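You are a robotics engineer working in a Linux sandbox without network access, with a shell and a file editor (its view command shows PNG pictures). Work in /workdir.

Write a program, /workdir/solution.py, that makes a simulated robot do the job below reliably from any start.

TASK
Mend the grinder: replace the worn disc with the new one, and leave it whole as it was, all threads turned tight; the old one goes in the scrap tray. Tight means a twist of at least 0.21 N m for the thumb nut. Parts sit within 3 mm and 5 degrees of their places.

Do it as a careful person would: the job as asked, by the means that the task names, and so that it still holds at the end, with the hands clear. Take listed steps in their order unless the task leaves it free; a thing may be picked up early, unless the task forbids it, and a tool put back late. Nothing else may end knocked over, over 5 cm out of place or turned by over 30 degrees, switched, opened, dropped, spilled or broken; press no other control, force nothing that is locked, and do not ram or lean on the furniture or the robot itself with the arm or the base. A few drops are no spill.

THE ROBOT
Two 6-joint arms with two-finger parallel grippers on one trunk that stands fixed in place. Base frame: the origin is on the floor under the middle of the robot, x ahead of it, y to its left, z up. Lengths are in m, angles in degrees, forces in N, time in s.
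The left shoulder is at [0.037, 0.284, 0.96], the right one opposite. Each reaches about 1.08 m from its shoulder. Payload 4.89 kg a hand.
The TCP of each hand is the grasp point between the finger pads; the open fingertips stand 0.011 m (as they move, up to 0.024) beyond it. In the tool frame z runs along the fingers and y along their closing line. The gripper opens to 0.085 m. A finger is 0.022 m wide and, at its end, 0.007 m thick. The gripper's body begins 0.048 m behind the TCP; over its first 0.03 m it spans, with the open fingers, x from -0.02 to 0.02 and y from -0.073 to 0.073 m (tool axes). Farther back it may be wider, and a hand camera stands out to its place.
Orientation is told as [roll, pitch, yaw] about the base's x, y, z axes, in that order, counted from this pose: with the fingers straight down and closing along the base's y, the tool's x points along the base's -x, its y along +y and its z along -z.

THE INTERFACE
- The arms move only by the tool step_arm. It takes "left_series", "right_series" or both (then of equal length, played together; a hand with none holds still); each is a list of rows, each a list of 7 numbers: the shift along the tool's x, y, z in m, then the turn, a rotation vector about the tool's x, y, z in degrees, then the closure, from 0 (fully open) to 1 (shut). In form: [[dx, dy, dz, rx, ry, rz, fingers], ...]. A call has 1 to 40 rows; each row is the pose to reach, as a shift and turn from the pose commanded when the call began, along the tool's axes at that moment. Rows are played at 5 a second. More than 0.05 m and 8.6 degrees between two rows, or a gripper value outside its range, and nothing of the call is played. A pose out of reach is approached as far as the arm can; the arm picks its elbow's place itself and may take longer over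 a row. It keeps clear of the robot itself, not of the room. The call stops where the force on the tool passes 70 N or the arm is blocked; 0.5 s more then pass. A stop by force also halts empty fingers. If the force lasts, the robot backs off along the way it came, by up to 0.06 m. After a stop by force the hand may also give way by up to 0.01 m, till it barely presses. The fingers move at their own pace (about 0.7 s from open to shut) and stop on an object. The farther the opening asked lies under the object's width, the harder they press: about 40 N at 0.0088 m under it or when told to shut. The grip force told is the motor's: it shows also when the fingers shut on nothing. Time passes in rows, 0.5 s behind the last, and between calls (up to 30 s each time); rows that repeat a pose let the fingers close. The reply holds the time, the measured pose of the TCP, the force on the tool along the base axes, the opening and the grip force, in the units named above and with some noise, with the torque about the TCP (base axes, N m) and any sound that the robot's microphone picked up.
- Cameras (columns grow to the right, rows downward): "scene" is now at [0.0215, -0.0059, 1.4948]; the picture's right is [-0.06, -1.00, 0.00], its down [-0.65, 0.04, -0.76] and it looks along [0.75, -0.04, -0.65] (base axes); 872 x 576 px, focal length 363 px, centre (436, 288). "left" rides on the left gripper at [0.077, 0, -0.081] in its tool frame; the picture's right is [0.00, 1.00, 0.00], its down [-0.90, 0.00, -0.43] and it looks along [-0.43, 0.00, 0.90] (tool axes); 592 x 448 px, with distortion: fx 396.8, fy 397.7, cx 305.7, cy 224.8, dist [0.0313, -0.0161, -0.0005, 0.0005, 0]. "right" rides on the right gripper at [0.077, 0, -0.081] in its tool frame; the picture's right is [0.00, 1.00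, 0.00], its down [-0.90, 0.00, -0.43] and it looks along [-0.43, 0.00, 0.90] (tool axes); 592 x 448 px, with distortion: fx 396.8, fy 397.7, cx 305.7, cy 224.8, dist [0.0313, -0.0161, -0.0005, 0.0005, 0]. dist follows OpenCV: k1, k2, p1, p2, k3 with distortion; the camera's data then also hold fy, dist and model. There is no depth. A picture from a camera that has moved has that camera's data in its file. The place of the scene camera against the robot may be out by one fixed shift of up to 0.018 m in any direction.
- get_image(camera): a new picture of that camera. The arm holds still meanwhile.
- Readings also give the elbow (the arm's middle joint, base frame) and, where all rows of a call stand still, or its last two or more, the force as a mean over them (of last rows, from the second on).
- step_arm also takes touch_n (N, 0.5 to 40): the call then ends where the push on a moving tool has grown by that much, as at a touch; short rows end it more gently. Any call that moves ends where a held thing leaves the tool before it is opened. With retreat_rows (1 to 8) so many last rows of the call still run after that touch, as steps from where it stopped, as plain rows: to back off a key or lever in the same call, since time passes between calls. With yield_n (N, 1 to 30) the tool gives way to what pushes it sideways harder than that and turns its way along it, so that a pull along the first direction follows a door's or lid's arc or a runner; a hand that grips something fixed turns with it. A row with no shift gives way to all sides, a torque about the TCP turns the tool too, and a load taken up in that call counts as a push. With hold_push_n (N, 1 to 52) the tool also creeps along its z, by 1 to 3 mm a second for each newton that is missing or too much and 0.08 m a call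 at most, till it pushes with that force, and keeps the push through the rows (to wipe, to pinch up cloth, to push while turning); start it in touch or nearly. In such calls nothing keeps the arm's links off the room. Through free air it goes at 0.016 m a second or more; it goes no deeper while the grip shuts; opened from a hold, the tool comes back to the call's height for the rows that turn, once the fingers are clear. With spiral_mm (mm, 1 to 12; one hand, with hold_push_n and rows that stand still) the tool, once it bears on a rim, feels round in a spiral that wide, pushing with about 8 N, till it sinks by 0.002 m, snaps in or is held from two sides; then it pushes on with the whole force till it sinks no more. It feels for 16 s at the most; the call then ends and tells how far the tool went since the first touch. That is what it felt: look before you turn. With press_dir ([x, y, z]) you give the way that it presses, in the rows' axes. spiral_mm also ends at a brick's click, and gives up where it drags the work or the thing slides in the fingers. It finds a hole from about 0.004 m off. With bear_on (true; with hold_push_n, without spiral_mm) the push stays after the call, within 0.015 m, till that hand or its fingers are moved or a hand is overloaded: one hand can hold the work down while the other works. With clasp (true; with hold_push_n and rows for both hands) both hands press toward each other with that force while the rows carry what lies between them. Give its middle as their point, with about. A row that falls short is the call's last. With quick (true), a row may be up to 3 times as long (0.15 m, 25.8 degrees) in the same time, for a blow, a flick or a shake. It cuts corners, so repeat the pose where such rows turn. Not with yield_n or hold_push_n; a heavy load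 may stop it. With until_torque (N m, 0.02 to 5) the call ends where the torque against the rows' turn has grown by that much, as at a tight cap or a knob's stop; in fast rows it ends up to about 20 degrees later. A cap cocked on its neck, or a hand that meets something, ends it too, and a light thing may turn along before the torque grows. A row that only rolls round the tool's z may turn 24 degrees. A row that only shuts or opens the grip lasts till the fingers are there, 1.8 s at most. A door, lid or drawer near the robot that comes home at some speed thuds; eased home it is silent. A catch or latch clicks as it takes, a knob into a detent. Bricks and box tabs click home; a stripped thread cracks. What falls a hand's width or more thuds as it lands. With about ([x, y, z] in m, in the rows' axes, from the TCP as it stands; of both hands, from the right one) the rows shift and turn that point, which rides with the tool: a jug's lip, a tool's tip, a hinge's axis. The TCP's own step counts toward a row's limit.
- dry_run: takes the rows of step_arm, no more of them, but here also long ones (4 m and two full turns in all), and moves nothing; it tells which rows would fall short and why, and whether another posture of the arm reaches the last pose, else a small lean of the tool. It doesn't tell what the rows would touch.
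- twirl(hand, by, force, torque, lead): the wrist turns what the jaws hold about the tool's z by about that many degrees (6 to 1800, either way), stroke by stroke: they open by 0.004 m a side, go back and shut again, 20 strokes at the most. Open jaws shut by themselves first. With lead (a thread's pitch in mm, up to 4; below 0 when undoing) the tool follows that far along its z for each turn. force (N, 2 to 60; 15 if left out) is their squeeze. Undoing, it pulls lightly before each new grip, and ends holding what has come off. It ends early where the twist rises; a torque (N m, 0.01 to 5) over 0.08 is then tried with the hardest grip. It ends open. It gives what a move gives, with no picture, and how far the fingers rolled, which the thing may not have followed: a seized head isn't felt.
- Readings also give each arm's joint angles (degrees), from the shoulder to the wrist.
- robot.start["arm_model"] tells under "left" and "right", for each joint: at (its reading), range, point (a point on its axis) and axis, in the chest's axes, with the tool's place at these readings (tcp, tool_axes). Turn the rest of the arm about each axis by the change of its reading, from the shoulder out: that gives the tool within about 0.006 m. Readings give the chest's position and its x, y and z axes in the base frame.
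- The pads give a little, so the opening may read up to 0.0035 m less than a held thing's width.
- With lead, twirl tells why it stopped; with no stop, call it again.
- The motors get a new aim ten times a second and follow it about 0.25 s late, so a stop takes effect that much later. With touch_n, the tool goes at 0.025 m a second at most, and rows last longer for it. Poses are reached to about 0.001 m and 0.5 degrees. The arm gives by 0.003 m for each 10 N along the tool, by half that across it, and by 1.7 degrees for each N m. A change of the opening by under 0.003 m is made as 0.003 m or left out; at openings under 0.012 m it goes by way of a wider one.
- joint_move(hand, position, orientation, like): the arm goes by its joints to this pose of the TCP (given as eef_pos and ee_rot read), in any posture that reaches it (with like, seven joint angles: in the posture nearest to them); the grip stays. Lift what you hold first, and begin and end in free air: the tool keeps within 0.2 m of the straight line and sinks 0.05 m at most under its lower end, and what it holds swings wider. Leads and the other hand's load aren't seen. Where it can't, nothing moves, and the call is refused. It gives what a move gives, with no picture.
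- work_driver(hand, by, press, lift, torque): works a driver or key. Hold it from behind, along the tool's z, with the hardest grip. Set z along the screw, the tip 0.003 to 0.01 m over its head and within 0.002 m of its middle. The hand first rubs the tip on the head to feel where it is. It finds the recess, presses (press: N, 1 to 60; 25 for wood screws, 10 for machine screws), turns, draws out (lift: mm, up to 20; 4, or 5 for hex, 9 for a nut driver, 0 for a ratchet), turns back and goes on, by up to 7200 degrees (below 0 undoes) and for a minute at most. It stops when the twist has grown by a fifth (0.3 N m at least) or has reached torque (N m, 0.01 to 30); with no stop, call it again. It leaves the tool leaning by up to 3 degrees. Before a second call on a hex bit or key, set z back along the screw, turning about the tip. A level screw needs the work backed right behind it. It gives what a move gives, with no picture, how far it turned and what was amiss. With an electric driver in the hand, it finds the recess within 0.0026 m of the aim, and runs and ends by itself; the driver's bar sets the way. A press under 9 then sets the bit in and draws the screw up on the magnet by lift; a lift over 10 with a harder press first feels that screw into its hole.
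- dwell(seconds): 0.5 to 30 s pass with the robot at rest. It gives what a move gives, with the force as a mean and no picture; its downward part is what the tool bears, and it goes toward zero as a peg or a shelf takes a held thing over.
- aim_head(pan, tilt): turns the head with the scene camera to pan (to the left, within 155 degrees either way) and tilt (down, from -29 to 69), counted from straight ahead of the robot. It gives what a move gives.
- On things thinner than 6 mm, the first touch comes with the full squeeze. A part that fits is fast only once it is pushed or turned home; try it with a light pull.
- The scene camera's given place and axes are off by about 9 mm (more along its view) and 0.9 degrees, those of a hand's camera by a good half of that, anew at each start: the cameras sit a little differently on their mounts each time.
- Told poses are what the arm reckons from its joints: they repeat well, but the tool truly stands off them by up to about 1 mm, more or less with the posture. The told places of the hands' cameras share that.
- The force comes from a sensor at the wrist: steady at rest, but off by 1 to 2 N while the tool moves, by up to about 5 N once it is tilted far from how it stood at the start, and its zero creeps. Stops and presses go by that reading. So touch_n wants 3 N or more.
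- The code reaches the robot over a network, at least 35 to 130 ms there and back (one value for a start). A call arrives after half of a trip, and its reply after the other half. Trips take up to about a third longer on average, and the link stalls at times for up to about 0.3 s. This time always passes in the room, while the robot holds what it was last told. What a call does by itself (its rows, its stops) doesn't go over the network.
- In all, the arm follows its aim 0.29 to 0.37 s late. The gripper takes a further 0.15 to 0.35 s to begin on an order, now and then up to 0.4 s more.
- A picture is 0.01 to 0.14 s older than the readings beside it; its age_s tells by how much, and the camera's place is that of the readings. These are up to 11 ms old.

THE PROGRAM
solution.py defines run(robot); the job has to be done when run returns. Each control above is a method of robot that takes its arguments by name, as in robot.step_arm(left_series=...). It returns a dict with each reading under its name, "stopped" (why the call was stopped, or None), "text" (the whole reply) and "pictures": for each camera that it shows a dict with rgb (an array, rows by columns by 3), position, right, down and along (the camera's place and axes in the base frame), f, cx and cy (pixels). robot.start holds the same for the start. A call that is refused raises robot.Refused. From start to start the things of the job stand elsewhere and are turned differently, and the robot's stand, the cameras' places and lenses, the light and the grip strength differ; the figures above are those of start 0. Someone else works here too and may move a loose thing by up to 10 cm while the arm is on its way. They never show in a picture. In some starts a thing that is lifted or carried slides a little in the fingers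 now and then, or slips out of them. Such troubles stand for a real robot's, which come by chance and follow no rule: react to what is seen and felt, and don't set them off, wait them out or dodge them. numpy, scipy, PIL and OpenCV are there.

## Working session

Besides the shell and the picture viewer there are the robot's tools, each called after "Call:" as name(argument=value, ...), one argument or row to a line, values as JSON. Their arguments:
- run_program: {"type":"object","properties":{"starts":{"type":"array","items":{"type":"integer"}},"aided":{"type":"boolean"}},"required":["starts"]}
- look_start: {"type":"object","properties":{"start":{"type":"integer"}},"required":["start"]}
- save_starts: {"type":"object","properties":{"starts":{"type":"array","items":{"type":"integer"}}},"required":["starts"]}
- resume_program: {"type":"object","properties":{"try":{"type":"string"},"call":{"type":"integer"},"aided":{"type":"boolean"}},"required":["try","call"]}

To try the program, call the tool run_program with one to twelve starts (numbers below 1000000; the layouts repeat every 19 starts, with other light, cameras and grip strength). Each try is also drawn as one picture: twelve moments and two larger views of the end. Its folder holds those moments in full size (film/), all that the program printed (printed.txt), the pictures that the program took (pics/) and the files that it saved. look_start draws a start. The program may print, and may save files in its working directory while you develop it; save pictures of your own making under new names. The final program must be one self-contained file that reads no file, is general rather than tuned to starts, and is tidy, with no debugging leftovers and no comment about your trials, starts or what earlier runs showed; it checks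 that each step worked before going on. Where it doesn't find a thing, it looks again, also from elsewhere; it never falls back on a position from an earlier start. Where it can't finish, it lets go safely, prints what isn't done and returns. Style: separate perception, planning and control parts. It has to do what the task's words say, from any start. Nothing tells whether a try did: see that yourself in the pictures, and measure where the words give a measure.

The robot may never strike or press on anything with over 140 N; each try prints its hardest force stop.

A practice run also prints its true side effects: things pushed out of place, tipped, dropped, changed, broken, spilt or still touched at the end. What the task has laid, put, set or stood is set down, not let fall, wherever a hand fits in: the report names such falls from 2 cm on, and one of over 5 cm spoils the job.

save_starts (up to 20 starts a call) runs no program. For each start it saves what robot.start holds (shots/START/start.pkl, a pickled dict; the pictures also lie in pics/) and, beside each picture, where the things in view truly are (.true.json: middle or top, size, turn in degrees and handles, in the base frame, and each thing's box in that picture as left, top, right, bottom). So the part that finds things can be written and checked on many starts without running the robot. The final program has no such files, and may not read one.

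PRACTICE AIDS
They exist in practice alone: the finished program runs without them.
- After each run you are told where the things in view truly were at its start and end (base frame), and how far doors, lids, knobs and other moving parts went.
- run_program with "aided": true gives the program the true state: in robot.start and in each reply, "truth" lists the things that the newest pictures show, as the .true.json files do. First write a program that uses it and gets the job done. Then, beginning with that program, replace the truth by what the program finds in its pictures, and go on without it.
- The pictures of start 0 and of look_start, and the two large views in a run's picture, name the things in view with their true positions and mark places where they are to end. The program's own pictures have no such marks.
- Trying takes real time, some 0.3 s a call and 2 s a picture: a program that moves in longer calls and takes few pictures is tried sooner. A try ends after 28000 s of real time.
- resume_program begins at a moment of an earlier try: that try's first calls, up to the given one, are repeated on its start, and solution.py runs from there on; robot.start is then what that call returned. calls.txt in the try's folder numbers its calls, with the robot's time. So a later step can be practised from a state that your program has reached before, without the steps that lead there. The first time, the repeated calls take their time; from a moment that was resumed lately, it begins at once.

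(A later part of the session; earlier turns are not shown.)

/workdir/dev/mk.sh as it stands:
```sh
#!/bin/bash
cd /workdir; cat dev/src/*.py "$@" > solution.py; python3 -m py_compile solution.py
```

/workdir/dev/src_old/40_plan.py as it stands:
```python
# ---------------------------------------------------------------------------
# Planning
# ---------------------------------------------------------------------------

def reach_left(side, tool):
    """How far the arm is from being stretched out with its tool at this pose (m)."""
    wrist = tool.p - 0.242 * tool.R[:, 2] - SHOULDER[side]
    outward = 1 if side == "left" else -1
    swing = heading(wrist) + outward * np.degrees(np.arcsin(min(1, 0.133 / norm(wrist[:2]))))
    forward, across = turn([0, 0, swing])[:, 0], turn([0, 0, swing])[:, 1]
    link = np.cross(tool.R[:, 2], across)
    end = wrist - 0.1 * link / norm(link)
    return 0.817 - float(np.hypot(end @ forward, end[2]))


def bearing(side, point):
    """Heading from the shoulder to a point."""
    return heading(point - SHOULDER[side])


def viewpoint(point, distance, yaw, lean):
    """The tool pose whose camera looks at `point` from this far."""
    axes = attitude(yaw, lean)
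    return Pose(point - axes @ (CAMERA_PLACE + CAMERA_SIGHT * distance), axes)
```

```bash
cd /workdir; cat dev/src/25_shapes.py dev/src/30_measure.py dev/src/40_plan.py dev/src/50_arm.py
```

```text
# ---------------------------------------------------------------------------
# Perception: the models of the things. Each has its origin in the middle of its foot;
# the grinder's is on the spindle's flange, with x toward the feeder's post.
# ---------------------------------------------------------------------------

BLUE, GREEN, RED = -92, 144, 35
POST = 0.098
SOCKET = 0.052
TRAY_FLOOR = 0.004


def round_block(radius, top):
    return 0.0, 0.0, 0.0, 0.0, radius, top


def disc_shape(paint):
    return Shape([rim(0.05, 0.007), rim(0.019, 0.024), rim(0.0189, 0.007, NEAR), rim(0.0063, 0.023)],
                 solids=[(0, 0, 0.049, 0, 0.0065), (0, 0, 0.0185, 0, 0.0235)],
                 blocks=[round_block(0.05, 0.007), round_block(0.02, 0.024)], paint=paint)


WORN_DISC = disc_shape(None)
NEW_DISC = disc_shape((GREEN, rim(0.04, 0.007).points[::8]))
WASHER = Shape([rim(0.01655, 0.009), rim(0.0173, 0.0083, NEAR), rim(0.0173, 0.0007, NEAR),
                rim(0.00745, 0.009), rim(0.00645, 0.0079, FAR)],
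               solids=[(0, 0, 0.016, 0, 0.008)], blocks=[round_block(0.0175, 0.009)])
NUT = Shape([rim(0.01395, 0.018), rim(0.0147, 0.0007, NEAR)],
            solids=[(0, 0, 0.0135, 0, 0.0175)], blocks=[round_block(0.015, 0.018)])
GUARD = Shape([rim(0.044, 0.04), rim(0.047, 0.04), rim(0.0804, 0.0086)],
              solids=[(0, 0, 0.046, 0.02, 0.0395)],
              blocks=[round_block(0.0805, 0.01), round_block(0.066, 0.024), round_block(0.047, 0.04)],
              paint=(BLUE, rim(0.066, 0.016).points[::8]))
BOTTLE = Shape([rim(0.0159, 0.061), rim(0.0158, 0.052, NEAR), rim(0.0229, 0.0018, NEAR)],
               paint=(BLUE, rim(0.009, 0.061).points[::4]))
BRACKET = Shape([square(0.02, 0.028, x=SOCKET)], period=360)
FEEDER = Shape([BOTTLE, BRACKET],
               solids=[(0, 0, 0.022, 0, 0.046), (0, 0, 0.015, 0, 0.0605), (SOCKET, 0, 0.0095, 0, 0.0275)],
               blocks=[round_block(0.024, 0.061), (0.04, 0, 0.022, 0.01, 0, 0.028), (0, -0.028, 0, 0, 0.007, 0.02)],
               period=360, pieces=(BOTTLE, BRACKET))
TRAY = Shape([square(0.15, 0.028), square(0.1447, 0.028), square(0.15, 0.0, NEAR)],
             blocks=[(0, 0, 0.075, 0.075, 0, TRAY_FLOOR),
                     *((x, 0, 0.002, 0.075, 0, 0.028) for x in (-0.073, 0.073)),
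                     *((0, y, 0.075, 0.002, 0, 0.028) for y in (-0.073, 0.073))],
             paint=(RED, rim(0.064, 0.016).points[::8]), period=90)

BOWL_EDGES = [rim(0.08, 0.006), rim(0.076, 0.0048, NEAR), rim(0.0762, -0.01, FAR)]
GRINDER_BLOCKS = [(0.008, 0, 0.107, 0.085, 0, -0.012), round_block(0.08, 0.006), round_block(0.006, 0.045),
                  (POST, 0, 0.008, 0.008, 0, 0.084)]
BARE_GRINDER = Shape([*BOWL_EDGES, rim(0.022, 0.0003), rim(0.003, 0.045)],
                     solids=[(0, 0, 0.006, 0, 0.03)], blocks=GRINDER_BLOCKS)
OPEN_GRINDER = Shape([*BOWL_EDGES, rim(0.01395, 0.051)], solids=[(0, 0, 0.0135, 0, 0.0505)])


# ---------------------------------------------------------------------------
# Perception: measurements for the job
# ---------------------------------------------------------------------------

def calibrate(mount, views, guard, nut, feeder):
    """From views of the whole grinder, find both how the camera is mounted and where the parts are."""
    slopes, sights = [], []
    for view in views:
        seen = Body(guard.shape, guard.pose)
        if detect(view, seen, 0.03, rises=np.linspace(-0.02, 0.02, 11), rise_spread=0.005):
            slopes.append(np.hstack([np.eye(3), -view.camera.R]))
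            sights.append(seen.pose.p)
    if len(sights) < 3:
        return False
    slopes.append(np.hstack([np.zeros((3, 3)), 0.1 * np.eye(3)]))
    sights.append(np.zeros(3))
    place, offset = np.split(np.linalg.lstsq(np.vstack(slopes), np.concatenate(sights), rcond=None)[0], 2)
    guard.pose, mount.error = Pose(place), mount.error * Pose(offset)
    fit(views, [guard], [Unknown(mount, MOUNT_SPREADS, "error"), Unknown(guard, [0.005] * 3 + [0] * 3)],
        reaches=(6, 4, 3, 2))
    mount.known = True
    bottle = Body(BOTTLE, guard.pose.raised(feeder.seat.p[2]))
    if not any(detect(view, bottle, 0.06, rise_spread=0.002) for view in views):
        return False
    nut.pose = guard.pose * nut.seat
    feeder.pose = upright(bottle.pose.p, heading(bottle.pose.p - guard.pose.p))
    fit(views, [guard, nut, feeder],
        [Unknown(mount, MOUNT_SPREADS, "error"), Unknown(guard, [0.003] * 3 + [0] * 3),
         Unknown(nut, [0.002] * 3 + [0] * 3), Unknown(feeder, [0.003] * 3 + [1, 3, 3])])
    return min(guard.support, nut.support, feeder.support) > LEAST_SUPPORT


def recalibrate(mount, views, target):
    """Refine the camera's mount, and the level place of a target whose height is known."""
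    fit(views, [target], [Unknown(mount, np.divide(MOUNT_SPREADS, 3), "error"),
                          Unknown(target, [0.002, 0.002, 0, 0, 0, 0])], reaches=(7, 5, 4, 3, 2, 1.5, 1.5))
    return target.support > LEAST_SUPPORT


def grinder_pose(guard, nut, feeder):
    """The grinder's frame, from the parts that sit on it."""
    socket = feeder.pose.apply([SOCKET, 0, 0.014])
    return upright([*nut.pose.p[:2], guard.pose.p[2]], heading(socket - nut.pose.p))


def is_there(view, body, others):
    """Whether a body shows where it was measured."""
    return detect(view, Body(body.shape, body.pose, body.name), 0.003, others, rise_spread=0.002)


def measure_held(view, part):
    """Fit a part that is in the fingers, where it can slide and swivel between the pads."""
    start, pads = part.pose, view.tool * Pose([0, 0, 0.016])
    slides = sorted(product((0, -0.003, 0.003), (0, 0.003, 0.006, 0.01, -0.003), (0, -7, 7, -15, 15, -26, 26)),
                    key=lambda slide: norm(np.divide(slide, (0.003, 0.003, 7))))
    starts = [pads * Pose([x, 0, z], turn([0, angle, 0])) * pads.inverse() * start for x, z, angle in slides]
    best_fit([view], part, starts, [0.002, 0.0004, 0.002, 0.5, 3, 0.5 * bool(part.shape.period)],
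             reaches=(6, 4, 3, 2, 1.5))
    if part.support < LEAST_SUPPORT:
        part.pose = start


def measure_askew(views, body, others):
    """Fit a body that may sit high or tilted to views from several sides. True if it could be made out."""
    before, starts = body.pose, around(body.pose)
    for view in views:
        body.pose = upright(before.p, before.yaw)
        search(view, body, 0.012, rises=np.arange(-0.012, 0.046, 0.003))
        starts.append(body.pose)
    starts += [start * spun(way) * Pose(R=turn([0, tilt, 0])) * spun(-way)
               for tilt in (8, 16, 24) for way in range(0, 360, 45) for start in starts[-len(views):]]
    best_fit(views, body, starts, [0.005] * 3 + [5, 5, 5 * bool(body.shape.period)], others, (8, 5, 3, 2, 1.5))
    if body.support < LEAST_SUPPORT:
        body.pose = before
    return body.support >= LEAST_SUPPORT


class BareTable:
    """Where the table top shows bare in a picture, round about a frame that lies on it."""

    CELL, HALF = 0.005, np.array([0.35, 0.8])

    def __init__(self, view, frame):
        self.frame = frame
        x, y = np.meshgrid(*(np.arange(-half, half, self.CELL) for half in self.HALF), indexing="ij")
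        pixels = view.project(frame.apply(np.stack([x, y, 0 * x], axis=-1)))
        lab = cv2.GaussianBlur(view.sample(view.lab, pixels), (0, 0), 0.8)
        beside = (np.abs(x) < 0.1) & (np.abs(y) < 0.5) & view.inside(pixels)
        off = lab - np.median(lab[beside], axis=0)
        slope = np.sqrt(sum(np.square(np.gradient(lab, axis=axis)).sum(axis=2) for axis in (0, 1)))
        plain = (slope < 1.6) & (np.abs(off[..., 0]) < 18) & (np.linalg.norm(off[..., 1:], axis=2) < 7)
        _, patches = cv2.connectedComponents((plain & view.inside(pixels)).astype(np.uint8), connectivity=4)
        counts = np.bincount(patches[beside], minlength=patches.max() + 1)
        bare = (patches > 0) & (counts[patches] > 0.1 * beside.sum())
        self.distances = cv2.distanceTransform(np.pad(bare, 1).astype(np.uint8), cv2.DIST_L2, 5)[1:-1, 1:-1]

    def room(self, places):
        """The distance from each place to the nearest thing or edge."""
        cells = np.round((self.frame.inverse().apply(places)[:, :2] + self.HALF) / self.CELL).astype(int)
        cells = np.clip(cells, 0, np.array(self.distances.shape) - 1)
        return self.distances[cells[:, 0], cells[:, 1]] * self.CELL


# ---------------------------------------------------------------------------
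# Planning: the parts, and what is known of the bench
# ---------------------------------------------------------------------------

TABLE_GUESS = 0.74
FLANGE_HEIGHT = 0.062
PITCH, THREAD = 0.00125, 0.0084


class Grip(namedtuple("Grip", "width opening low high x y", defaults=(0.0, 0.0))):
    """How a part is held: by upright faces `width` apart, from the height `low` to `high`,
    at (x, y) in its frame."""

    @property
    def depth(self):
        return self.high - self.low

    def pose(self, lean, flank=1):
        """The tool's pose in the part's frame."""
        axes, slant = attitude(0, lean), np.radians(lean)
        tips = [self.x + np.tan(slant) * self.depth / 2, self.y * flank,
                self.low + FINGER_HALF_WIDTH * np.sin(slant)]
        return Pose(tips - axes[:, 2] * finger_tip(self.width), axes)


class Part(Body):
    """A part that the robot handles. `seat` is its place in the grinder's frame;
    let go there, it hangs from its grip by `sag` degrees."""

    def __init__(self, name, shape, grip, seat, sag=0.0):
        super().__init__(shape, None, name)
        self.grip, self.seat = grip, Pose(seat)
        self.sag = Pose([grip.x - 0.01, 0, 0], turn([0, -sag, 0])) * Pose([0.01 - grip.x, 0, 0])
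        self.height = max(block[5] for block in shape.blocks)
        self.radius = max(np.hypot(abs(x) + length, abs(y) + width) + radius
                          for x, y, length, width, radius, _ in shape.blocks)
        grid = np.array(list(product(np.arange(-0.09, 0.091, 0.006), repeat=2)))
        covered = np.min([block_distances(block, grid) for block in shape.blocks], axis=0) < 0.001
        self.underside = np.pad(grid[covered], ((0, 0), (0, 1)))


def block_distances(block, points):
    """Level distances from points (in the block's frame) to a block."""
    x, y, length, width, radius, _ = block
    beyond = np.maximum(np.abs(points[..., :2] - [x, y]) - [length, width], 0)
    return np.linalg.norm(beyond, axis=-1) - radius


class Bench:
    """Where everything was last seen."""

    def __init__(self):
        hub = Grip(0.0392, 0.058, 0.01, 0.024)
        self.worn = Part("worn disc", WORN_DISC, hub, (0, 0, 0))
        self.new = Part("new disc", NEW_DISC, hub, (0, 0, 0))
        self.washer = Part("clamp washer", WASHER, Grip(0.0352, 0.052, 0.0025, 0.009), (0, 0, 0.024))
        self.nut = Part("thumb nut", NUT, Grip(0.0297, 0.046, 0.003, 0.018), (0, 0, 0.033))
        self.guard = Part("splash guard", GUARD, Grip(0.0047, 0.02, 0.028, 0.04, y=0.0455), (0, 0, 0))
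        self.feeder = Part("drip feeder", FEEDER, Grip(0.02, 0.04, 0.007, 0.028, x=SOCKET),
                           (POST - SOCKET, 0, 0.058), sag=2.0)
        self.tray = Body(TRAY, None, "scrap tray")
        self.grinder = Body(BARE_GRINDER, None)
        self.bare_table = None

    @property
    def table(self):
        return self.grinder.pose.p[2] - FLANGE_HEIGHT if self.grinder.pose else TABLE_GUESS

    def things(self, but=None):
        every = (self.grinder, self.tray, self.worn, self.new, self.washer, self.nut, self.guard, self.feeder)
        return [thing for thing in every if thing is not but and thing.pose is not None]

    def blocks(self, points, but=None):
        """For each block on the bench, its level distances from the points and its top."""
        for thing in self.things(but):
            local = upright(thing.pose.p, thing.pose.yaw).inverse().apply(points)
            for block in thing.shape.blocks:
                yield block_distances(block, local), thing.pose.p[2] + block[5]

    def heights(self, points, but=None, margin=0.005):
        """The height of what stands at or right beside each point."""
        heights = np.full(len(points), self.table)
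        for distances, top in self.blocks(points, but):
            heights[(distances < margin) & (heights < top)] = top
        return heights

    def levels(self, but=None):
        """The heights above the table at which something could lie."""
        tops = [top - self.table for _, top in self.blocks(np.zeros((1, 3)), but)]
        return np.unique(np.round([0.0, *tops], 3))

    def bears(self, thing, places):
        """At which of the places the thing would lie on the table or on something else."""
        under = self.heights(places, but=thing, margin=0.6 * np.abs(thing.shape.points[:, 1]).max())
        return np.abs(under - places[:, 2]) < 0.001

    def room(self, places, but=None):
        """The level distance from each place to the nearest thing."""
        return np.min([distances for distances, _ in self.blocks(places, but)], axis=0)

    def over_seat(self, part, within=0.005):
        return norm((part.pose.p - self.grinder.pose.apply(part.seat.p))[:2]) < within

    def in_tray(self, part):
        x, y, z = self.tray.pose.inverse().apply(part.pose.p)
        return max(abs(x), abs(y)) < 0.075 - part.radius and abs(z - TRAY_FLOOR) < 0.004


# ---------------------------------------------------------------------------
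# Planning: reach, viewpoints, grips, ways and places
# ---------------------------------------------------------------------------

LEANS = (0, 5, 10, 15, 20)
Plan = namedtuple("Plan", "cost side held goal")


def reach_left(side, tool):
    """How far the arm is from being stretched out with its tool at this pose (m)."""
    wrist = tool.p - 0.242 * tool.R[:, 2] - SHOULDER[side]
    outward = 1 if side == "left" else -1
    swing = heading(wrist) + outward * np.degrees(np.arcsin(min(1, 0.133 / norm(wrist[:2]))))
    forward, across = turn([0, 0, swing])[:, 0], turn([0, 0, swing])[:, 1]
    link = np.cross(tool.R[:, 2], across)
    end = wrist - 0.1 * link / norm(link)
    return 0.817 - float(np.hypot(end @ forward, end[2]))


def reaches(side, tool):
    return reach_left(side, tool) > 0.008


def viewpoint(side, point, distance, yaw=0.0, lean=0.0):
    """A tool pose whose camera looks at `point` from this far, leaning more if the reach needs it."""
    for more in range(0, 31, 5):
        axes = attitude(yaw, lean + more)
        pose = Pose(point - axes @ (HAND_CAMERA.p + HAND_CAMERA.R[:, 2] * distance), axes)
        if reaches(side, pose):
            return pose
    return None


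def hand_underside(gap):
    """Points on the hand that meet things first, in the tool's frame."""
    inner, tip = gap / 2, finger_tip(gap)
    levels = [((-0.011, 0, 0.011), (inner, inner + 0.007), tip),
              ((-0.008, 0, 0.008), (inner + 0.015,), tip - 0.012),
              ((-0.02, -0.01, 0, 0.01, 0.02), np.arange(inner, inner + 0.04, 0.008), tip - 0.045),
              (np.arange(-0.03, 0.11, 0.01), np.arange(0.005, 0.05, 0.01), -0.052)]
    return np.array([(x, y * sign, z) for xs, ys, z in levels for x, y, sign in product(xs, ys, (1, -1))])


def headroom(bench, tool, points, but=None, margin=0.005):
    """How far the points (tool's frame) stand above what is under them, or within `margin` of that."""
    points = tool.apply(points)
    return float((points[:, 2] - bench.heights(points, but, margin)).min())


def fits(bench, side, part, tool):
    """Whether the open hand has reach and room at this pose round the part."""
    return (reaches(side, tool) and reaches(side, tool.raised(0.07))
            and headroom(bench, tool, hand_underside(part.grip.opening), part) > 0)


def plan_grip(bench, side, part, goal, leans=LEANS, goal_yaw=None):
    """The best grip with which this hand can take the part to the goal, or None.
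    A round part may be gripped from any side and set down turned, or at the tool's `goal_yaw`."""
    outward = 1 if side == "left" else -1
    turns = [0] if part.shape.period else range(-90, 91, 15)
    plans = []
    for lean, flank in product(leans, (outward, -outward) if part.grip.y else (outward,)):
        if plans and min(plan.cost for plan in plans) <= lean:
            break
        grip, ends = part.grip.pose(lean, flank), []
        for place in (part.pose, goal):
            spins = [spin if part.shape.period else spin - place.yaw for spin in turns]
            ends.append([(spin, wrap(place.yaw + spin)) for spin in spins
                         if fits(bench, side, part, place * spun(spin) * grip)])
        for (spin, first), (end_spin, last) in product(*ends):
            twist = abs(wrap(end_spin - spin)) if goal_yaw is None else 2 * abs(last - goal_yaw)
            cost = lean + 0.1 * (abs(first) + abs(last)) + 0.3 * twist + 3 * (flank != outward)
            plans.append(Plan(cost, side, (spun(spin) * grip).inverse(), goal * spun(end_spin - spin)))
    return min(plans, key=lambda plan: plan.cost, default=None)


def parking_place(bench, side, part):
    """A bare place on the table beside the grinder, as near as can be, or None."""
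    grid = np.array(list(product(np.arange(-0.12, 0.101 - part.radius, 0.01), np.arange(-0.6, 0.601, 0.01),
                                 [-FLANGE_HEIGHT])))
    places = bench.grinder.pose.apply(grid)
    room = np.minimum(bench.bare_table.room(places), bench.room(places, but=part))
    spare = room - max(part.radius, 0.035)
    across = grid[:, 1] * (1 if side == "left" else -1) < 0
    costs = np.linalg.norm(grid[:, :2], axis=1) + 0.15 * across - 3 * np.minimum(spare, 0.055) + (spare < 0.03)
    for index in np.argsort(costs):
        if spare[index] > 0.012:
            place = upright(places[index], bench.grinder.pose.yaw)
            if reach_left(side, (place * part.grip.pose(0)).raised(0.15)) > 0.04:
                return place
    return None


def hunting_places(bench, last):
    """Places on the table to look at for a lost thing, the nearest to where it was first."""
    hops = sorted(product((0, -0.15, 0.15), (0, -0.2, 0.2, -0.4, 0.4, -0.6, 0.6)), key=norm)
    places = np.array([[*(last[:2] + hop), bench.table] for hop in hops])
    x, y, _ = bench.grinder.pose.inverse().apply(places).T
    return places[(np.abs(x) < 0.22) & (np.abs(y) < 0.7)]


def route(bench, start, end, points, clearance, floor, but=None):
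    """Tool poses from above `start` to above `end` that keep the points (tool's frame) `clearance` above
    all things and `floor` above the table."""
    shift, twist = end.p - start.p, turn_vector(end.R @ start.R.T)
    count = int(max(np.ceil(norm(shift[:2]) / 0.02), np.ceil(norm(twist) / 8), 1))
    poses = [Pose(start.p + shift * k / count, turn(twist * k / count) @ start.R) for k in range(count + 1)]
    needs = np.array([pose.p[2] + max(clearance - headroom(bench, pose, points, but, 0.015),
                                      bench.table + floor - pose.apply(points)[:, 2].min()) for pose in poses])
    needs = np.max([needs, np.r_[needs[1:], needs[-1]], np.r_[needs[0], needs[:-1]]], axis=0)
    needs[0], needs[-1] = max(needs[0], start.p[2]), max(needs[-1], end.p[2])
    steps = np.arange(count + 1)
    heights = (needs - 0.025 * np.abs(steps[:, None] - steps)).max(axis=1)
    return [pose.at_height(z) for pose, z in zip(poses, heights)]


# ---------------------------------------------------------------------------
# Control: one arm
# ---------------------------------------------------------------------------

class Mishap(Exception):
    """A step went wrong, and may be tried again."""


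class Stuck(Exception):
    """The job can't go on."""


class Arm:
    """Moves one hand through absolute poses and keeps its readings. The robot takes steps from
    the pose last commanded, so that pose (`aim`) is kept track of, with a `doubt` for each axis."""

    def __init__(self, robot, side):
        self.robot, self.side = robot, side
        self.mount = Mount()
        self.home = Pose([0.42, 0.55 if side == "left" else -0.55, 1.05], attitude())
        model = robot.start["arm_model"][side]
        self.wrist_sense = np.sign(np.dot(model["axis"][-1], model["tool_axes"][2]))
        self.read(robot.start)
        self.aim, self.doubt = self.pose, np.full(6, 0.5)
        self.closure = 1.0 if self.squeeze > 5 else float(np.clip(1 - self.gap / MAX_GAP, 0, 1))

    def read(self, reply):
        axes = Rotation.from_euler("xyz", reply[self.side + "_ee_rot"], degrees=True).as_matrix()
        self.pose = Pose(reply[self.side + "_eef_pos"], axes @ FINGERS_DOWN)
        self.twist = reply[self.side + "_ft_torque"][2]
        self.gap = reply[self.side + "_finger_gap"]
        self.squeeze = reply[self.side + "_finger_force"]
        self.wrist = reply[self.side + "_joint angles"][-1] * self.wrist_sense

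    def play(self, steps, **options):
        """One call; `steps` are shifts and turns from the present aim.
        True if it ran to its end and the reach wasn't short by much."""
        rows = [[*map(float, step), self.closure] for step in steps]
        reply = self.robot.step_arm(**{self.side + "_series": rows}, **options)
        self.read(reply)
        goal, stopped = self.aim.nudged(steps[-1]), reply["stopped"] or ""
        if not (stopped or "out of reach" in reply["text"] or "hold_push_n" in options):
            self.aim = goal
        elif "on the row's line" in stopped:
            self.aim = self.reached(steps)
            self.doubt += [0.1, 0.1, 2.0, 0.1, 0.1, 0.1]
        else:
            self.aim, self.doubt = self.pose, np.full(6, 2.0)
        return not stopped and norm(goal.p - self.aim.p) < 0.015

    def reached(self, steps):
        """The pose on the path of `steps` that is nearest to where the tool stands."""
        path = np.vstack([np.zeros(6), steps])
        where = np.linspace(0, len(steps), 20 * len(steps) + 1)
        fine = np.column_stack([np.interp(where, np.arange(len(path)), axis) for axis in path.T])
        here = self.aim.inverse() * self.pose
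        angles = (Rotation.from_rotvec(fine[:, 3:], degrees=True).inv() * Rotation.from_matrix(here.R)).magnitude()
        return self.aim.nudged(fine[(((fine[:, :3] - here.p) ** 2).sum(axis=1) + (0.1 * angles) ** 2).argmin()])

    def move(self, *goals, pace=0.035, rest=0, **options):
        """Go straight through the goals, `pace` m a row. True if the last one was reached."""
        path, last = [], self.aim
        for goal in goals:
            shift, twist = goal.p - last.p, turn_vector(goal.R @ last.R.T)
            count = int(max(1, np.ceil(norm(shift) / pace), np.ceil(norm(twist) / 8.2)))
            path += [Pose(last.p + shift * k / count, turn(twist * k / count) @ last.R)
                     for k in range(1, count + 1)]
            last = goal
        path += [last] * rest
        for first in range(0, len(path), 40):
            back = self.aim.inverse()
            local = [back * pose for pose in path[first:first + 40]]
            if not self.play([np.r_[pose.p, turn_vector(pose.R)] for pose in local], **options):
                return False
        return True

    def travel(self, *goals, rest=2):
        """A move through free air, which also trues up the reckoning of the commanded pose."""
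        far = norm(goals[-1].p - self.aim.p) > 0.03
        if not self.move(*goals, rest=rest):
            raise Mishap(f"the {self.side} arm was stopped on its way")
        if far and rest:
            gain = self.doubt / (self.doubt + 1)
            off = np.r_[self.pose.p - self.aim.p, turn_vector(self.pose.R @ self.aim.R.T)] * gain
            self.aim = Pose(self.aim.p + off[:3], turn(off[3:]) @ self.aim.R)
            self.doubt *= 1 - gain

    def touches(self, goal, force=4.0, pace=0.005, rest=0):
        """Go toward the goal with care. True if something was met on the way."""
        return not self.move(goal, pace=pace, rest=rest, touch_n=force)

    def feel_for_hole(self):
        """Press down lightly and circle till what is held sinks."""
        self.play([np.zeros(6)] * 5, hold_push_n=6, spiral_mm=4, press_dir=(self.aim.R.T @ -UP).tolist())

    def roll(self, angle, pitch=0.0, pace=24, **options):
        """Turn about the tool's own axis (above 0: screwing in), following a thread of this pitch."""
        count = int(np.ceil(abs(angle) / pace)) or 1
        whole = np.array([0, 0, pitch * angle / 360, 0, 0, angle])
        return self.play([whole * k / count for k in range(1, count + 1)], **options)

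    def open(self, gap=MAX_GAP):
        closure = float(np.clip(1 - gap / MAX_GAP, 0, 1))
        if closure != self.closure:
            self.closure = closure
            self.play([np.zeros(6)])

    def shut(self):
        self.closure = 1.0
        self.play([np.zeros(6)] * 2)

    def look(self):
        picture = self.robot.get_image(camera=self.side)["pictures"][self.side]
        return View(picture, self.mount, self.pose, self.gap)
```

```bash
cd /workdir; df -h . | tail -1; rm -rf runs/018_* runs/019_*; dev/mk.sh dev/dbg.py; ls -la solution.py
```

```text
/dev/vda        252G  3.8G   78G   5% /
-rw-r--r-- 1 agent agent 77059 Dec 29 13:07 solution.py
```

Call:
run_program(
  starts=[0,1,2,3,4,5,7,8,10,13,14,19],
  aided=true,
)

```text
start 0: the program ran to its end; ended at 1100 s after 543 calls; force stops 0; side effects: none; picture: runs/024_start0/film.png
truly, at the start (base frame, m): new disc middle [0.762, 0.191, 0.752], turned 129.0 degrees; clamp washer middle [0.8, 0.0, 0.831], turned -90.0 degrees; splash guard middle [0.8, 0.0, 0.822], turned -90.0 degrees; drip feeder middle [0.865, -0.005, 0.89], turned -90.0 degrees; thumb nut middle [0.8, 0.0, 0.844], turned -90.0 degrees; worn disc middle [0.8, 0.0, 0.814], turned -90.0 degrees; lap scrap top [0.774, -0.21, 0.744], turned -105.0 degrees; scrap tray middle [0.774, -0.21, 0.754], turned -105.0 degrees
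truly, at the end (base frame, m): new disc middle [0.8, 0.0, 0.814], turned 128.0 degrees; clamp washer middle [0.8, -0.001, 0.831], turned -90.0 degrees; splash guard middle [0.8, 0.0, 0.822], turned -92.0 degrees; drip feeder middle [0.865, -0.005, 0.89], turned -90.0 degrees; thumb nut middle [0.8, 0.0, 0.844], turned 143.0 degrees; worn disc middle [0.775, -0.21, 0.756], turned -105.0 degrees; lap scrap top [0.774, -0.21, 0.744], turned -105.0 degrees
The thumb nut took a twist of 0.33 N m.
Trying again: the thumb nut doesn't sit in its place.
The thumb nut took a twist of 0.34 N m.
The grinder is whole again with the new disc, and the worn one is in the scrap tray.

start 1: the program ran to its end; ended at 1088 s after 541 calls; force stops 0; side effects: none; picture: runs/024_start1/film.png
truly, at the start (base frame, m): new disc middle [0.852, 0.293, 0.752], turned 137.0 degrees; clamp washer middle [0.85, 0.1, 0.831], turned -90.0 degrees; splash guard middle [0.85, 0.1, 0.822], turned -90.0 degrees; drip feeder middle [0.915, 0.095, 0.89], turned -90.0 degrees; thumb nut middle [0.85, 0.1, 0.844], turned -90.0 degrees; worn disc middle [0.85, 0.1, 0.814], turned -90.0 degrees; lap scrap top [0.866, -0.145, 0.744], turned -100.0 degrees
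truly, at the end (base frame, m): new disc middle [0.85, 0.1, 0.814], turned 136.0 degrees; clamp washer middle [0.85, 0.099, 0.831], turned -90.0 degrees; splash guard middle [0.85, 0.1, 0.822], turned -90.0 degrees; drip feeder middle [0.915, 0.095, 0.89], turned -90.0 degrees; thumb nut middle [0.85, 0.1, 0.844], turned 120.0 degrees; worn disc middle [0.866, -0.145, 0.756], turned -104.0 degrees; lap scrap top [0.866, -0.145, 0.744], turned -100.0 degrees
The thumb nut took a twist of 0.33 N m.
Trying again: the thumb nut doesn't sit in its place.
The thumb nut took a twist of 0.35 N m.
The grinder is whole again with the new disc, and the worn one is in the scrap tray.

start 2: the program ran to its end; ended at 813 s after 392 calls; force stops 0; side effects: none; picture: runs/024_start2/film.png
truly, at the start (base frame, m): new disc middle [0.919, 0.297, 0.752], turned 93.0 degrees; clamp washer middle [0.85, 0.1, 0.831], turned -90.0 degrees; splash guard middle [0.85, 0.1, 0.822], turned -90.0 degrees; drip feeder middle [0.915, 0.095, 0.89], turned -90.0 degrees; thumb nut middle [0.85, 0.1, 0.844], turned -90.0 degrees; worn disc middle [0.85, 0.1, 0.814], turned -90.0 degrees; lap scrap top [0.805, -0.114, 0.744], turned -83.0 degrees
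truly, at the end (base frame, m): new disc middle [0.85, 0.1, 0.814], turned 93.0 degrees; clamp washer middle [0.85, 0.1, 0.831], turned -97.0 degrees; splash guard middle [0.85, 0.1, 0.822], turned -88.0 degrees; drip feeder middle [0.915, 0.095, 0.89], turned -90.0 degrees; thumb nut middle [0.85, 0.1, 0.844], turned 21.0 degrees; worn disc middle [0.805, -0.113, 0.756], turned -87.0 degrees; lap scrap top [0.805, -0.114, 0.744], turned -83.0 degrees
The thumb nut took a twist of 0.46 N m.
The grinder is whole again with the new disc, and the worn one is in the scrap tray.

start 3: the program ran to its end; ended at 1192 s after 580 calls; force stops 0; side effects: none; picture: runs/024_start3/film.png
truly, at the start (base frame, m): new disc middle [0.787, 0.329, 0.752], turned -133.0 degrees; clamp washer middle [0.8, 0.05, 0.831], turned -90.0 degrees; splash guard middle [0.8, 0.05, 0.822], turned -90.0 degrees; drip feeder middle [0.865, 0.045, 0.89], turned -90.0 degrees; thumb nut middle [0.8, 0.05, 0.844], turned -90.0 degrees; worn disc middle [0.8, 0.05, 0.814], turned -90.0 degrees; lap scrap top [0.713, -0.196, 0.744], turned -81.0 degrees; scrap tray middle [0.713, -0.196, 0.754], turned -81.0 degrees
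truly, at the end (base frame, m): new disc middle [0.799, 0.05, 0.814], turned -129.0 degrees; clamp washer middle [0.8, 0.05, 0.831], turned -98.0 degrees; splash guard middle [0.8, 0.05, 0.822], turned -94.0 degrees; drip feeder middle [0.865, 0.044, 0.89], turned -90.0 degrees; thumb nut middle [0.8, 0.05, 0.844], turned -177.0 degrees; worn disc middle [0.713, -0.196, 0.756], turned -90.0 degrees; lap scrap top [0.713, -0.196, 0.744], turned -81.0 degrees
Trying again: the new disc isn't in the fingers.
The thumb nut took a twist of 0.47 N m.
Trying again: the thumb nut doesn't sit in its place.
The thumb nut took a twist of 0.34 N m.
The grinder is whole again with the new disc, and the worn one is in the scrap tray.

start 4: the program ran to its end; ended at 872 s after 423 calls; force stops 0; side effects: none; picture: runs/024_start4/film.png
truly, at the start (base frame, m): new disc middle [0.824, 0.189, 0.752], turned 104.0 degrees; clamp washer middle [0.8, 0.0, 0.831], turned -90.0 degrees; splash guard middle [0.8, 0.0, 0.822], turned -90.0 degrees; drip feeder middle [0.865, -0.005, 0.89], turned -90.0 degrees; thumb nut middle [0.8, 0.0, 0.844], turned -90.0 degrees; worn disc middle [0.8, 0.0, 0.814], turned -90.0 degrees; lap scrap top [0.867, -0.197, 0.744], turned -83.0 degrees
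truly, at the end (base frame, m): new disc middle [0.8, 0.0, 0.814], turned 113.0 degrees; clamp washer middle [0.8, 0.0, 0.831], turned -90.0 degrees; splash guard middle [0.8, 0.001, 0.822], turned -89.0 degrees; drip feeder middle [0.865, -0.005, 0.89], turned -90.0 degrees; thumb nut middle [0.8, 0.0, 0.844], turned 31.0 degrees; worn disc middle [0.867, -0.195, 0.756], turned -90.0 degrees; lap scrap top [0.867, -0.197, 0.744], turned -83.0 degrees
Trying again: the drip feeder has been moved.
The thumb nut took a twist of 0.34 N m.
The grinder is whole again with the new disc, and the worn one is in the scrap tray.

start 5: the program ran to its end; ended at 1050 s after 520 calls; force stops 0; side effects: none; picture: runs/024_start5/film.png
truly, at the start (base frame, m): new disc middle [0.865, 0.21, 0.752], turned -22.0 degrees; clamp washer middle [0.8, 0.0, 0.831], turned -90.0 degrees; splash guard middle [0.8, 0.0, 0.822], turned -90.0 degrees; drip feeder middle [0.865, -0.005, 0.89], turned -90.0 degrees; thumb nut middle [0.8, 0.0, 0.844], turned -90.0 degrees; worn disc middle [0.8, 0.0, 0.814], turned -90.0 degrees; lap scrap top [0.783, -0.276, 0.744], turned -69.0 degrees; scrap tray middle [0.783, -0.276, 0.754], turned -69.0 degrees
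truly, at the end (base frame, m): new disc middle [0.8, 0.0, 0.814], turned -22.0 degrees; clamp washer middle [0.799, 0.0, 0.831], turned -97.0 degrees; splash guard middle [0.8, 0.0, 0.822], turned -95.0 degrees; drip feeder middle [0.865, -0.005, 0.89], turned -90.0 degrees; thumb nut middle [0.8, 0.0, 0.844], turned 29.0 degrees; worn disc middle [0.784, -0.276, 0.756], turned -67.0 degrees; lap scrap top [0.783, -0.276, 0.744], turned -69.0 degrees
The thumb nut took a twist of 0.42 N m.
Trying again: the splash guard isn't in the fingers.
The grinder is whole again with the new disc, and the worn one is in the scrap tray.

start 7: the program ran to its end; ended at 1072 s after 545 calls; force stops 0; side effects: none; picture: runs/024_start7/film.png
truly, at the start (base frame, m): new disc middle [0.807, 0.124, 0.752], turned 173.0 degrees; clamp washer middle [0.8, -0.1, 0.831], turned -90.0 degrees; splash guard middle [0.8, -0.1, 0.822], turned -90.0 degrees; drip feeder middle [0.865, -0.105, 0.89], turned -90.0 degrees; thumb nut middle [0.8, -0.1, 0.844], turned -90.0 degrees; worn disc middle [0.8, -0.1, 0.814], turned -90.0 degrees; lap scrap top [0.843, -0.335, 0.744], turned -76.0 degrees
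truly, at the end (base frame, m): new disc middle [0.801, -0.1, 0.814], turned 173.0 degrees; clamp washer middle [0.8, -0.1, 0.831], turned -90.0 degrees; splash guard middle [0.8, -0.1, 0.822], turned -93.0 degrees; drip feeder middle [0.865, -0.105, 0.89], turned -90.0 degrees; thumb nut middle [0.8, -0.1, 0.844], turned -16.0 degrees; worn disc middle [0.842, -0.335, 0.756], turned -74.0 degrees; lap scrap top [0.843, -0.335, 0.744], turned -76.0 degrees
The thumb nut took a twist of 0.35 N m.
Trying again: the splash guard isn't in the fingers.
Trying again: the splash guard has been moved.
Trying again: the splash guard isn't in the fingers.
Trying again: the drip feeder isn't in the fingers.
The grinder is whole again with the new disc, and the worn one is in the scrap tray.

start 8: the program ran to its end; ended at 824 s after 403 calls; force stops 0; side effects: none; picture: runs/024_start8/film.png
truly, at the start (base frame, m): new disc middle [0.693, 0.308, 0.752], turned 133.0 degrees; clamp washer middle [0.8, 0.05, 0.831], turned -90.0 degrees; splash guard middle [0.8, 0.05, 0.822], turned -90.0 degrees; drip feeder middle [0.865, 0.045, 0.89], turned -90.0 degrees; thumb nut middle [0.8, 0.05, 0.844], turned -90.0 degrees; worn disc middle [0.8, 0.05, 0.814], turned -90.0 degrees; lap scrap top [0.892, -0.159, 0.744], turned -63.0 degrees
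truly, at the end (base frame, m): new disc middle [0.799, 0.05, 0.814], turned 132.0 degrees; clamp washer middle [0.799, 0.05, 0.831], turned -90.0 degrees; splash guard middle [0.801, 0.05, 0.822], turned -90.0 degrees; drip feeder middle [0.865, 0.045, 0.89], turned -90.0 degrees; thumb nut middle [0.8, 0.05, 0.844], turned 25.0 degrees; worn disc middle [0.892, -0.16, 0.756], turned -61.0 degrees; lap scrap top [0.892, -0.159, 0.744], turned -63.0 degrees
The thumb nut took a twist of 0.34 N m.
The grinder is whole again with the new disc, and the worn one is in the scrap tray.

start 10: the program ran to its end; ended at 832 s after 429 calls; force stops 0; side effects: none; picture: runs/024_start10/film.png
truly, at the start (base frame, m): new disc middle [0.829, 0.187, 0.752], turned -32.0 degrees; clamp washer middle [0.8, 0.0, 0.831], turned -90.0 degrees; splash guard middle [0.8, 0.0, 0.822], turned -90.0 degrees; drip feeder middle [0.865, -0.005, 0.89], turned -90.0 degrees; thumb nut middle [0.8, 0.0, 0.844], turned -90.0 degrees; worn disc middle [0.8, 0.0, 0.814], turned -90.0 degrees; lap scrap top [0.773, -0.22, 0.744], turned -77.0 degrees
truly, at the end (base frame, m): new disc middle [0.8, 0.0, 0.814], turned -22.0 degrees; clamp washer middle [0.8, 0.0, 0.831], turned -90.0 degrees; splash guard middle [0.8, 0.0, 0.822], turned -90.0 degrees; drip feeder middle [0.865, -0.005, 0.89], turned -90.0 degrees; thumb nut middle [0.8, 0.0, 0.844], turned -11.0 degrees; worn disc middle [0.773, -0.219, 0.756], turned -73.0 degrees; lap scrap top [0.773, -0.22, 0.744], turned -77.0 degrees
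The thumb nut took a twist of 0.41 N m.
The grinder is whole again with the new disc, and the worn one is in the scrap tray.

start 13: the program ran to its end; ended at 846 s after 408 calls; force stops 0; side effects: none; picture: runs/024_start13/film.png
truly, at the start (base frame, m): new disc middle [0.786, 0.321, 0.752], turned -39.0 degrees; clamp washer middle [0.8, 0.1, 0.831], turned -90.0 degrees; splash guard middle [0.8, 0.1, 0.822], turned -90.0 degrees; drip feeder middle [0.865, 0.095, 0.89], turned -90.0 degrees; thumb nut middle [0.8, 0.1, 0.844], turned -90.0 degrees; worn disc middle [0.8, 0.1, 0.814], turned -90.0 degrees; lap scrap top [0.734, -0.144, 0.744], turned -82.0 degrees
truly, at the end (base frame, m): new disc middle [0.8, 0.1, 0.814], turned -39.0 degrees; clamp washer middle [0.8, 0.1, 0.831], turned -91.0 degrees; splash guard middle [0.8, 0.101, 0.822], turned -91.0 degrees; drip feeder middle [0.865, 0.095, 0.89], turned -90.0 degrees; thumb nut middle [0.8, 0.1, 0.844], turned 24.0 degrees; worn disc middle [0.735, -0.143, 0.756], turned -90.0 degrees; lap scrap top [0.734, -0.144, 0.744], turned -82.0 degrees
The thumb nut took a twist of 0.39 N m.
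The grinder is whole again with the new disc, and the worn one is in the scrap tray.

start 14: the program ran to its end; ended at 902 s after 444 calls; force stops 0; side effects: none; picture: runs/024_start14/film.png
truly, at the start (base frame, m): new disc middle [0.803, 0.165, 0.752], turned 157.0 degrees; clamp washer middle [0.8, 0.0, 0.831], turned -90.0 degrees; splash guard middle [0.8, 0.0, 0.822], turned -90.0 degrees; drip feeder middle [0.865, -0.005, 0.89], turned -90.0 degrees; thumb nut middle [0.8, 0.0, 0.844], turned -90.0 degrees; worn disc middle [0.8, 0.0, 0.814], turned -90.0 degrees; lap scrap top [0.837, -0.269, 0.744], turned -89.0 degrees; scrap tray middle [0.837, -0.269, 0.754], turned -89.0 degrees
truly, at the end (base frame, m): new disc middle [0.8, 0.0, 0.814], turned 157.0 degrees; clamp washer middle [0.8, 0.0, 0.831], turned -90.0 degrees; splash guard middle [0.8, 0.0, 0.822], turned -101.0 degrees; drip feeder middle [0.865, -0.005, 0.89], turned -90.0 degrees; thumb nut middle [0.8, 0.0, 0.844], turned -23.0 degrees; worn disc middle [0.84, -0.27, 0.756], turned -90.0 degrees; lap scrap top [0.837, -0.269, 0.744], turned -89.0 degrees
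The thumb nut took a twist of 0.39 N m.
Trying again: the splash guard isn't in the fingers.
The grinder is whole again with the new disc, and the worn one is in the scrap tray.

start 19: the program ran to its end; ended at 970 s after 484 calls; force stops 0; side effects: none; picture: runs/024_start19/film.png
truly, at the start (base frame, m): new disc middle [0.762, 0.191, 0.752], turned 129.0 degrees; clamp washer middle [0.8, 0.0, 0.831], turned -90.0 degrees; splash guard middle [0.8, 0.0, 0.822], turned -90.0 degrees; drip feeder middle [0.865, -0.005, 0.89], turned -90.0 degrees; thumb nut middle [0.8, 0.0, 0.844], turned -90.0 degrees; worn disc middle [0.8, 0.0, 0.814], turned -90.0 degrees; lap scrap top [0.774, -0.21, 0.744], turned -105.0 degrees; scrap tray middle [0.774, -0.21, 0.754], turned -105.0 degrees
truly, at the end (base frame, m): new disc middle [0.799, 0.0, 0.814], turned 128.0 degrees; clamp washer middle [0.8, 0.0, 0.831], turned -90.0 degrees; splash guard middle [0.801, -0.001, 0.822], turned -91.0 degrees; drip feeder middle [0.865, -0.005, 0.89], turned -90.0 degrees; thumb nut middle [0.8, 0.0, 0.844], turned -146.0 degrees; worn disc middle [0.774, -0.21, 0.756], turned -102.0 degrees; lap scrap top [0.774, -0.21, 0.744], turned -105.0 degrees
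Trying again: the thumb nut isn't in the fingers.
Trying again: the thumb nut has been moved.
The thumb nut took a twist of 0.35 N m.
The grinder is whole again with the new disc, and the worn one is in the scrap tray.
```

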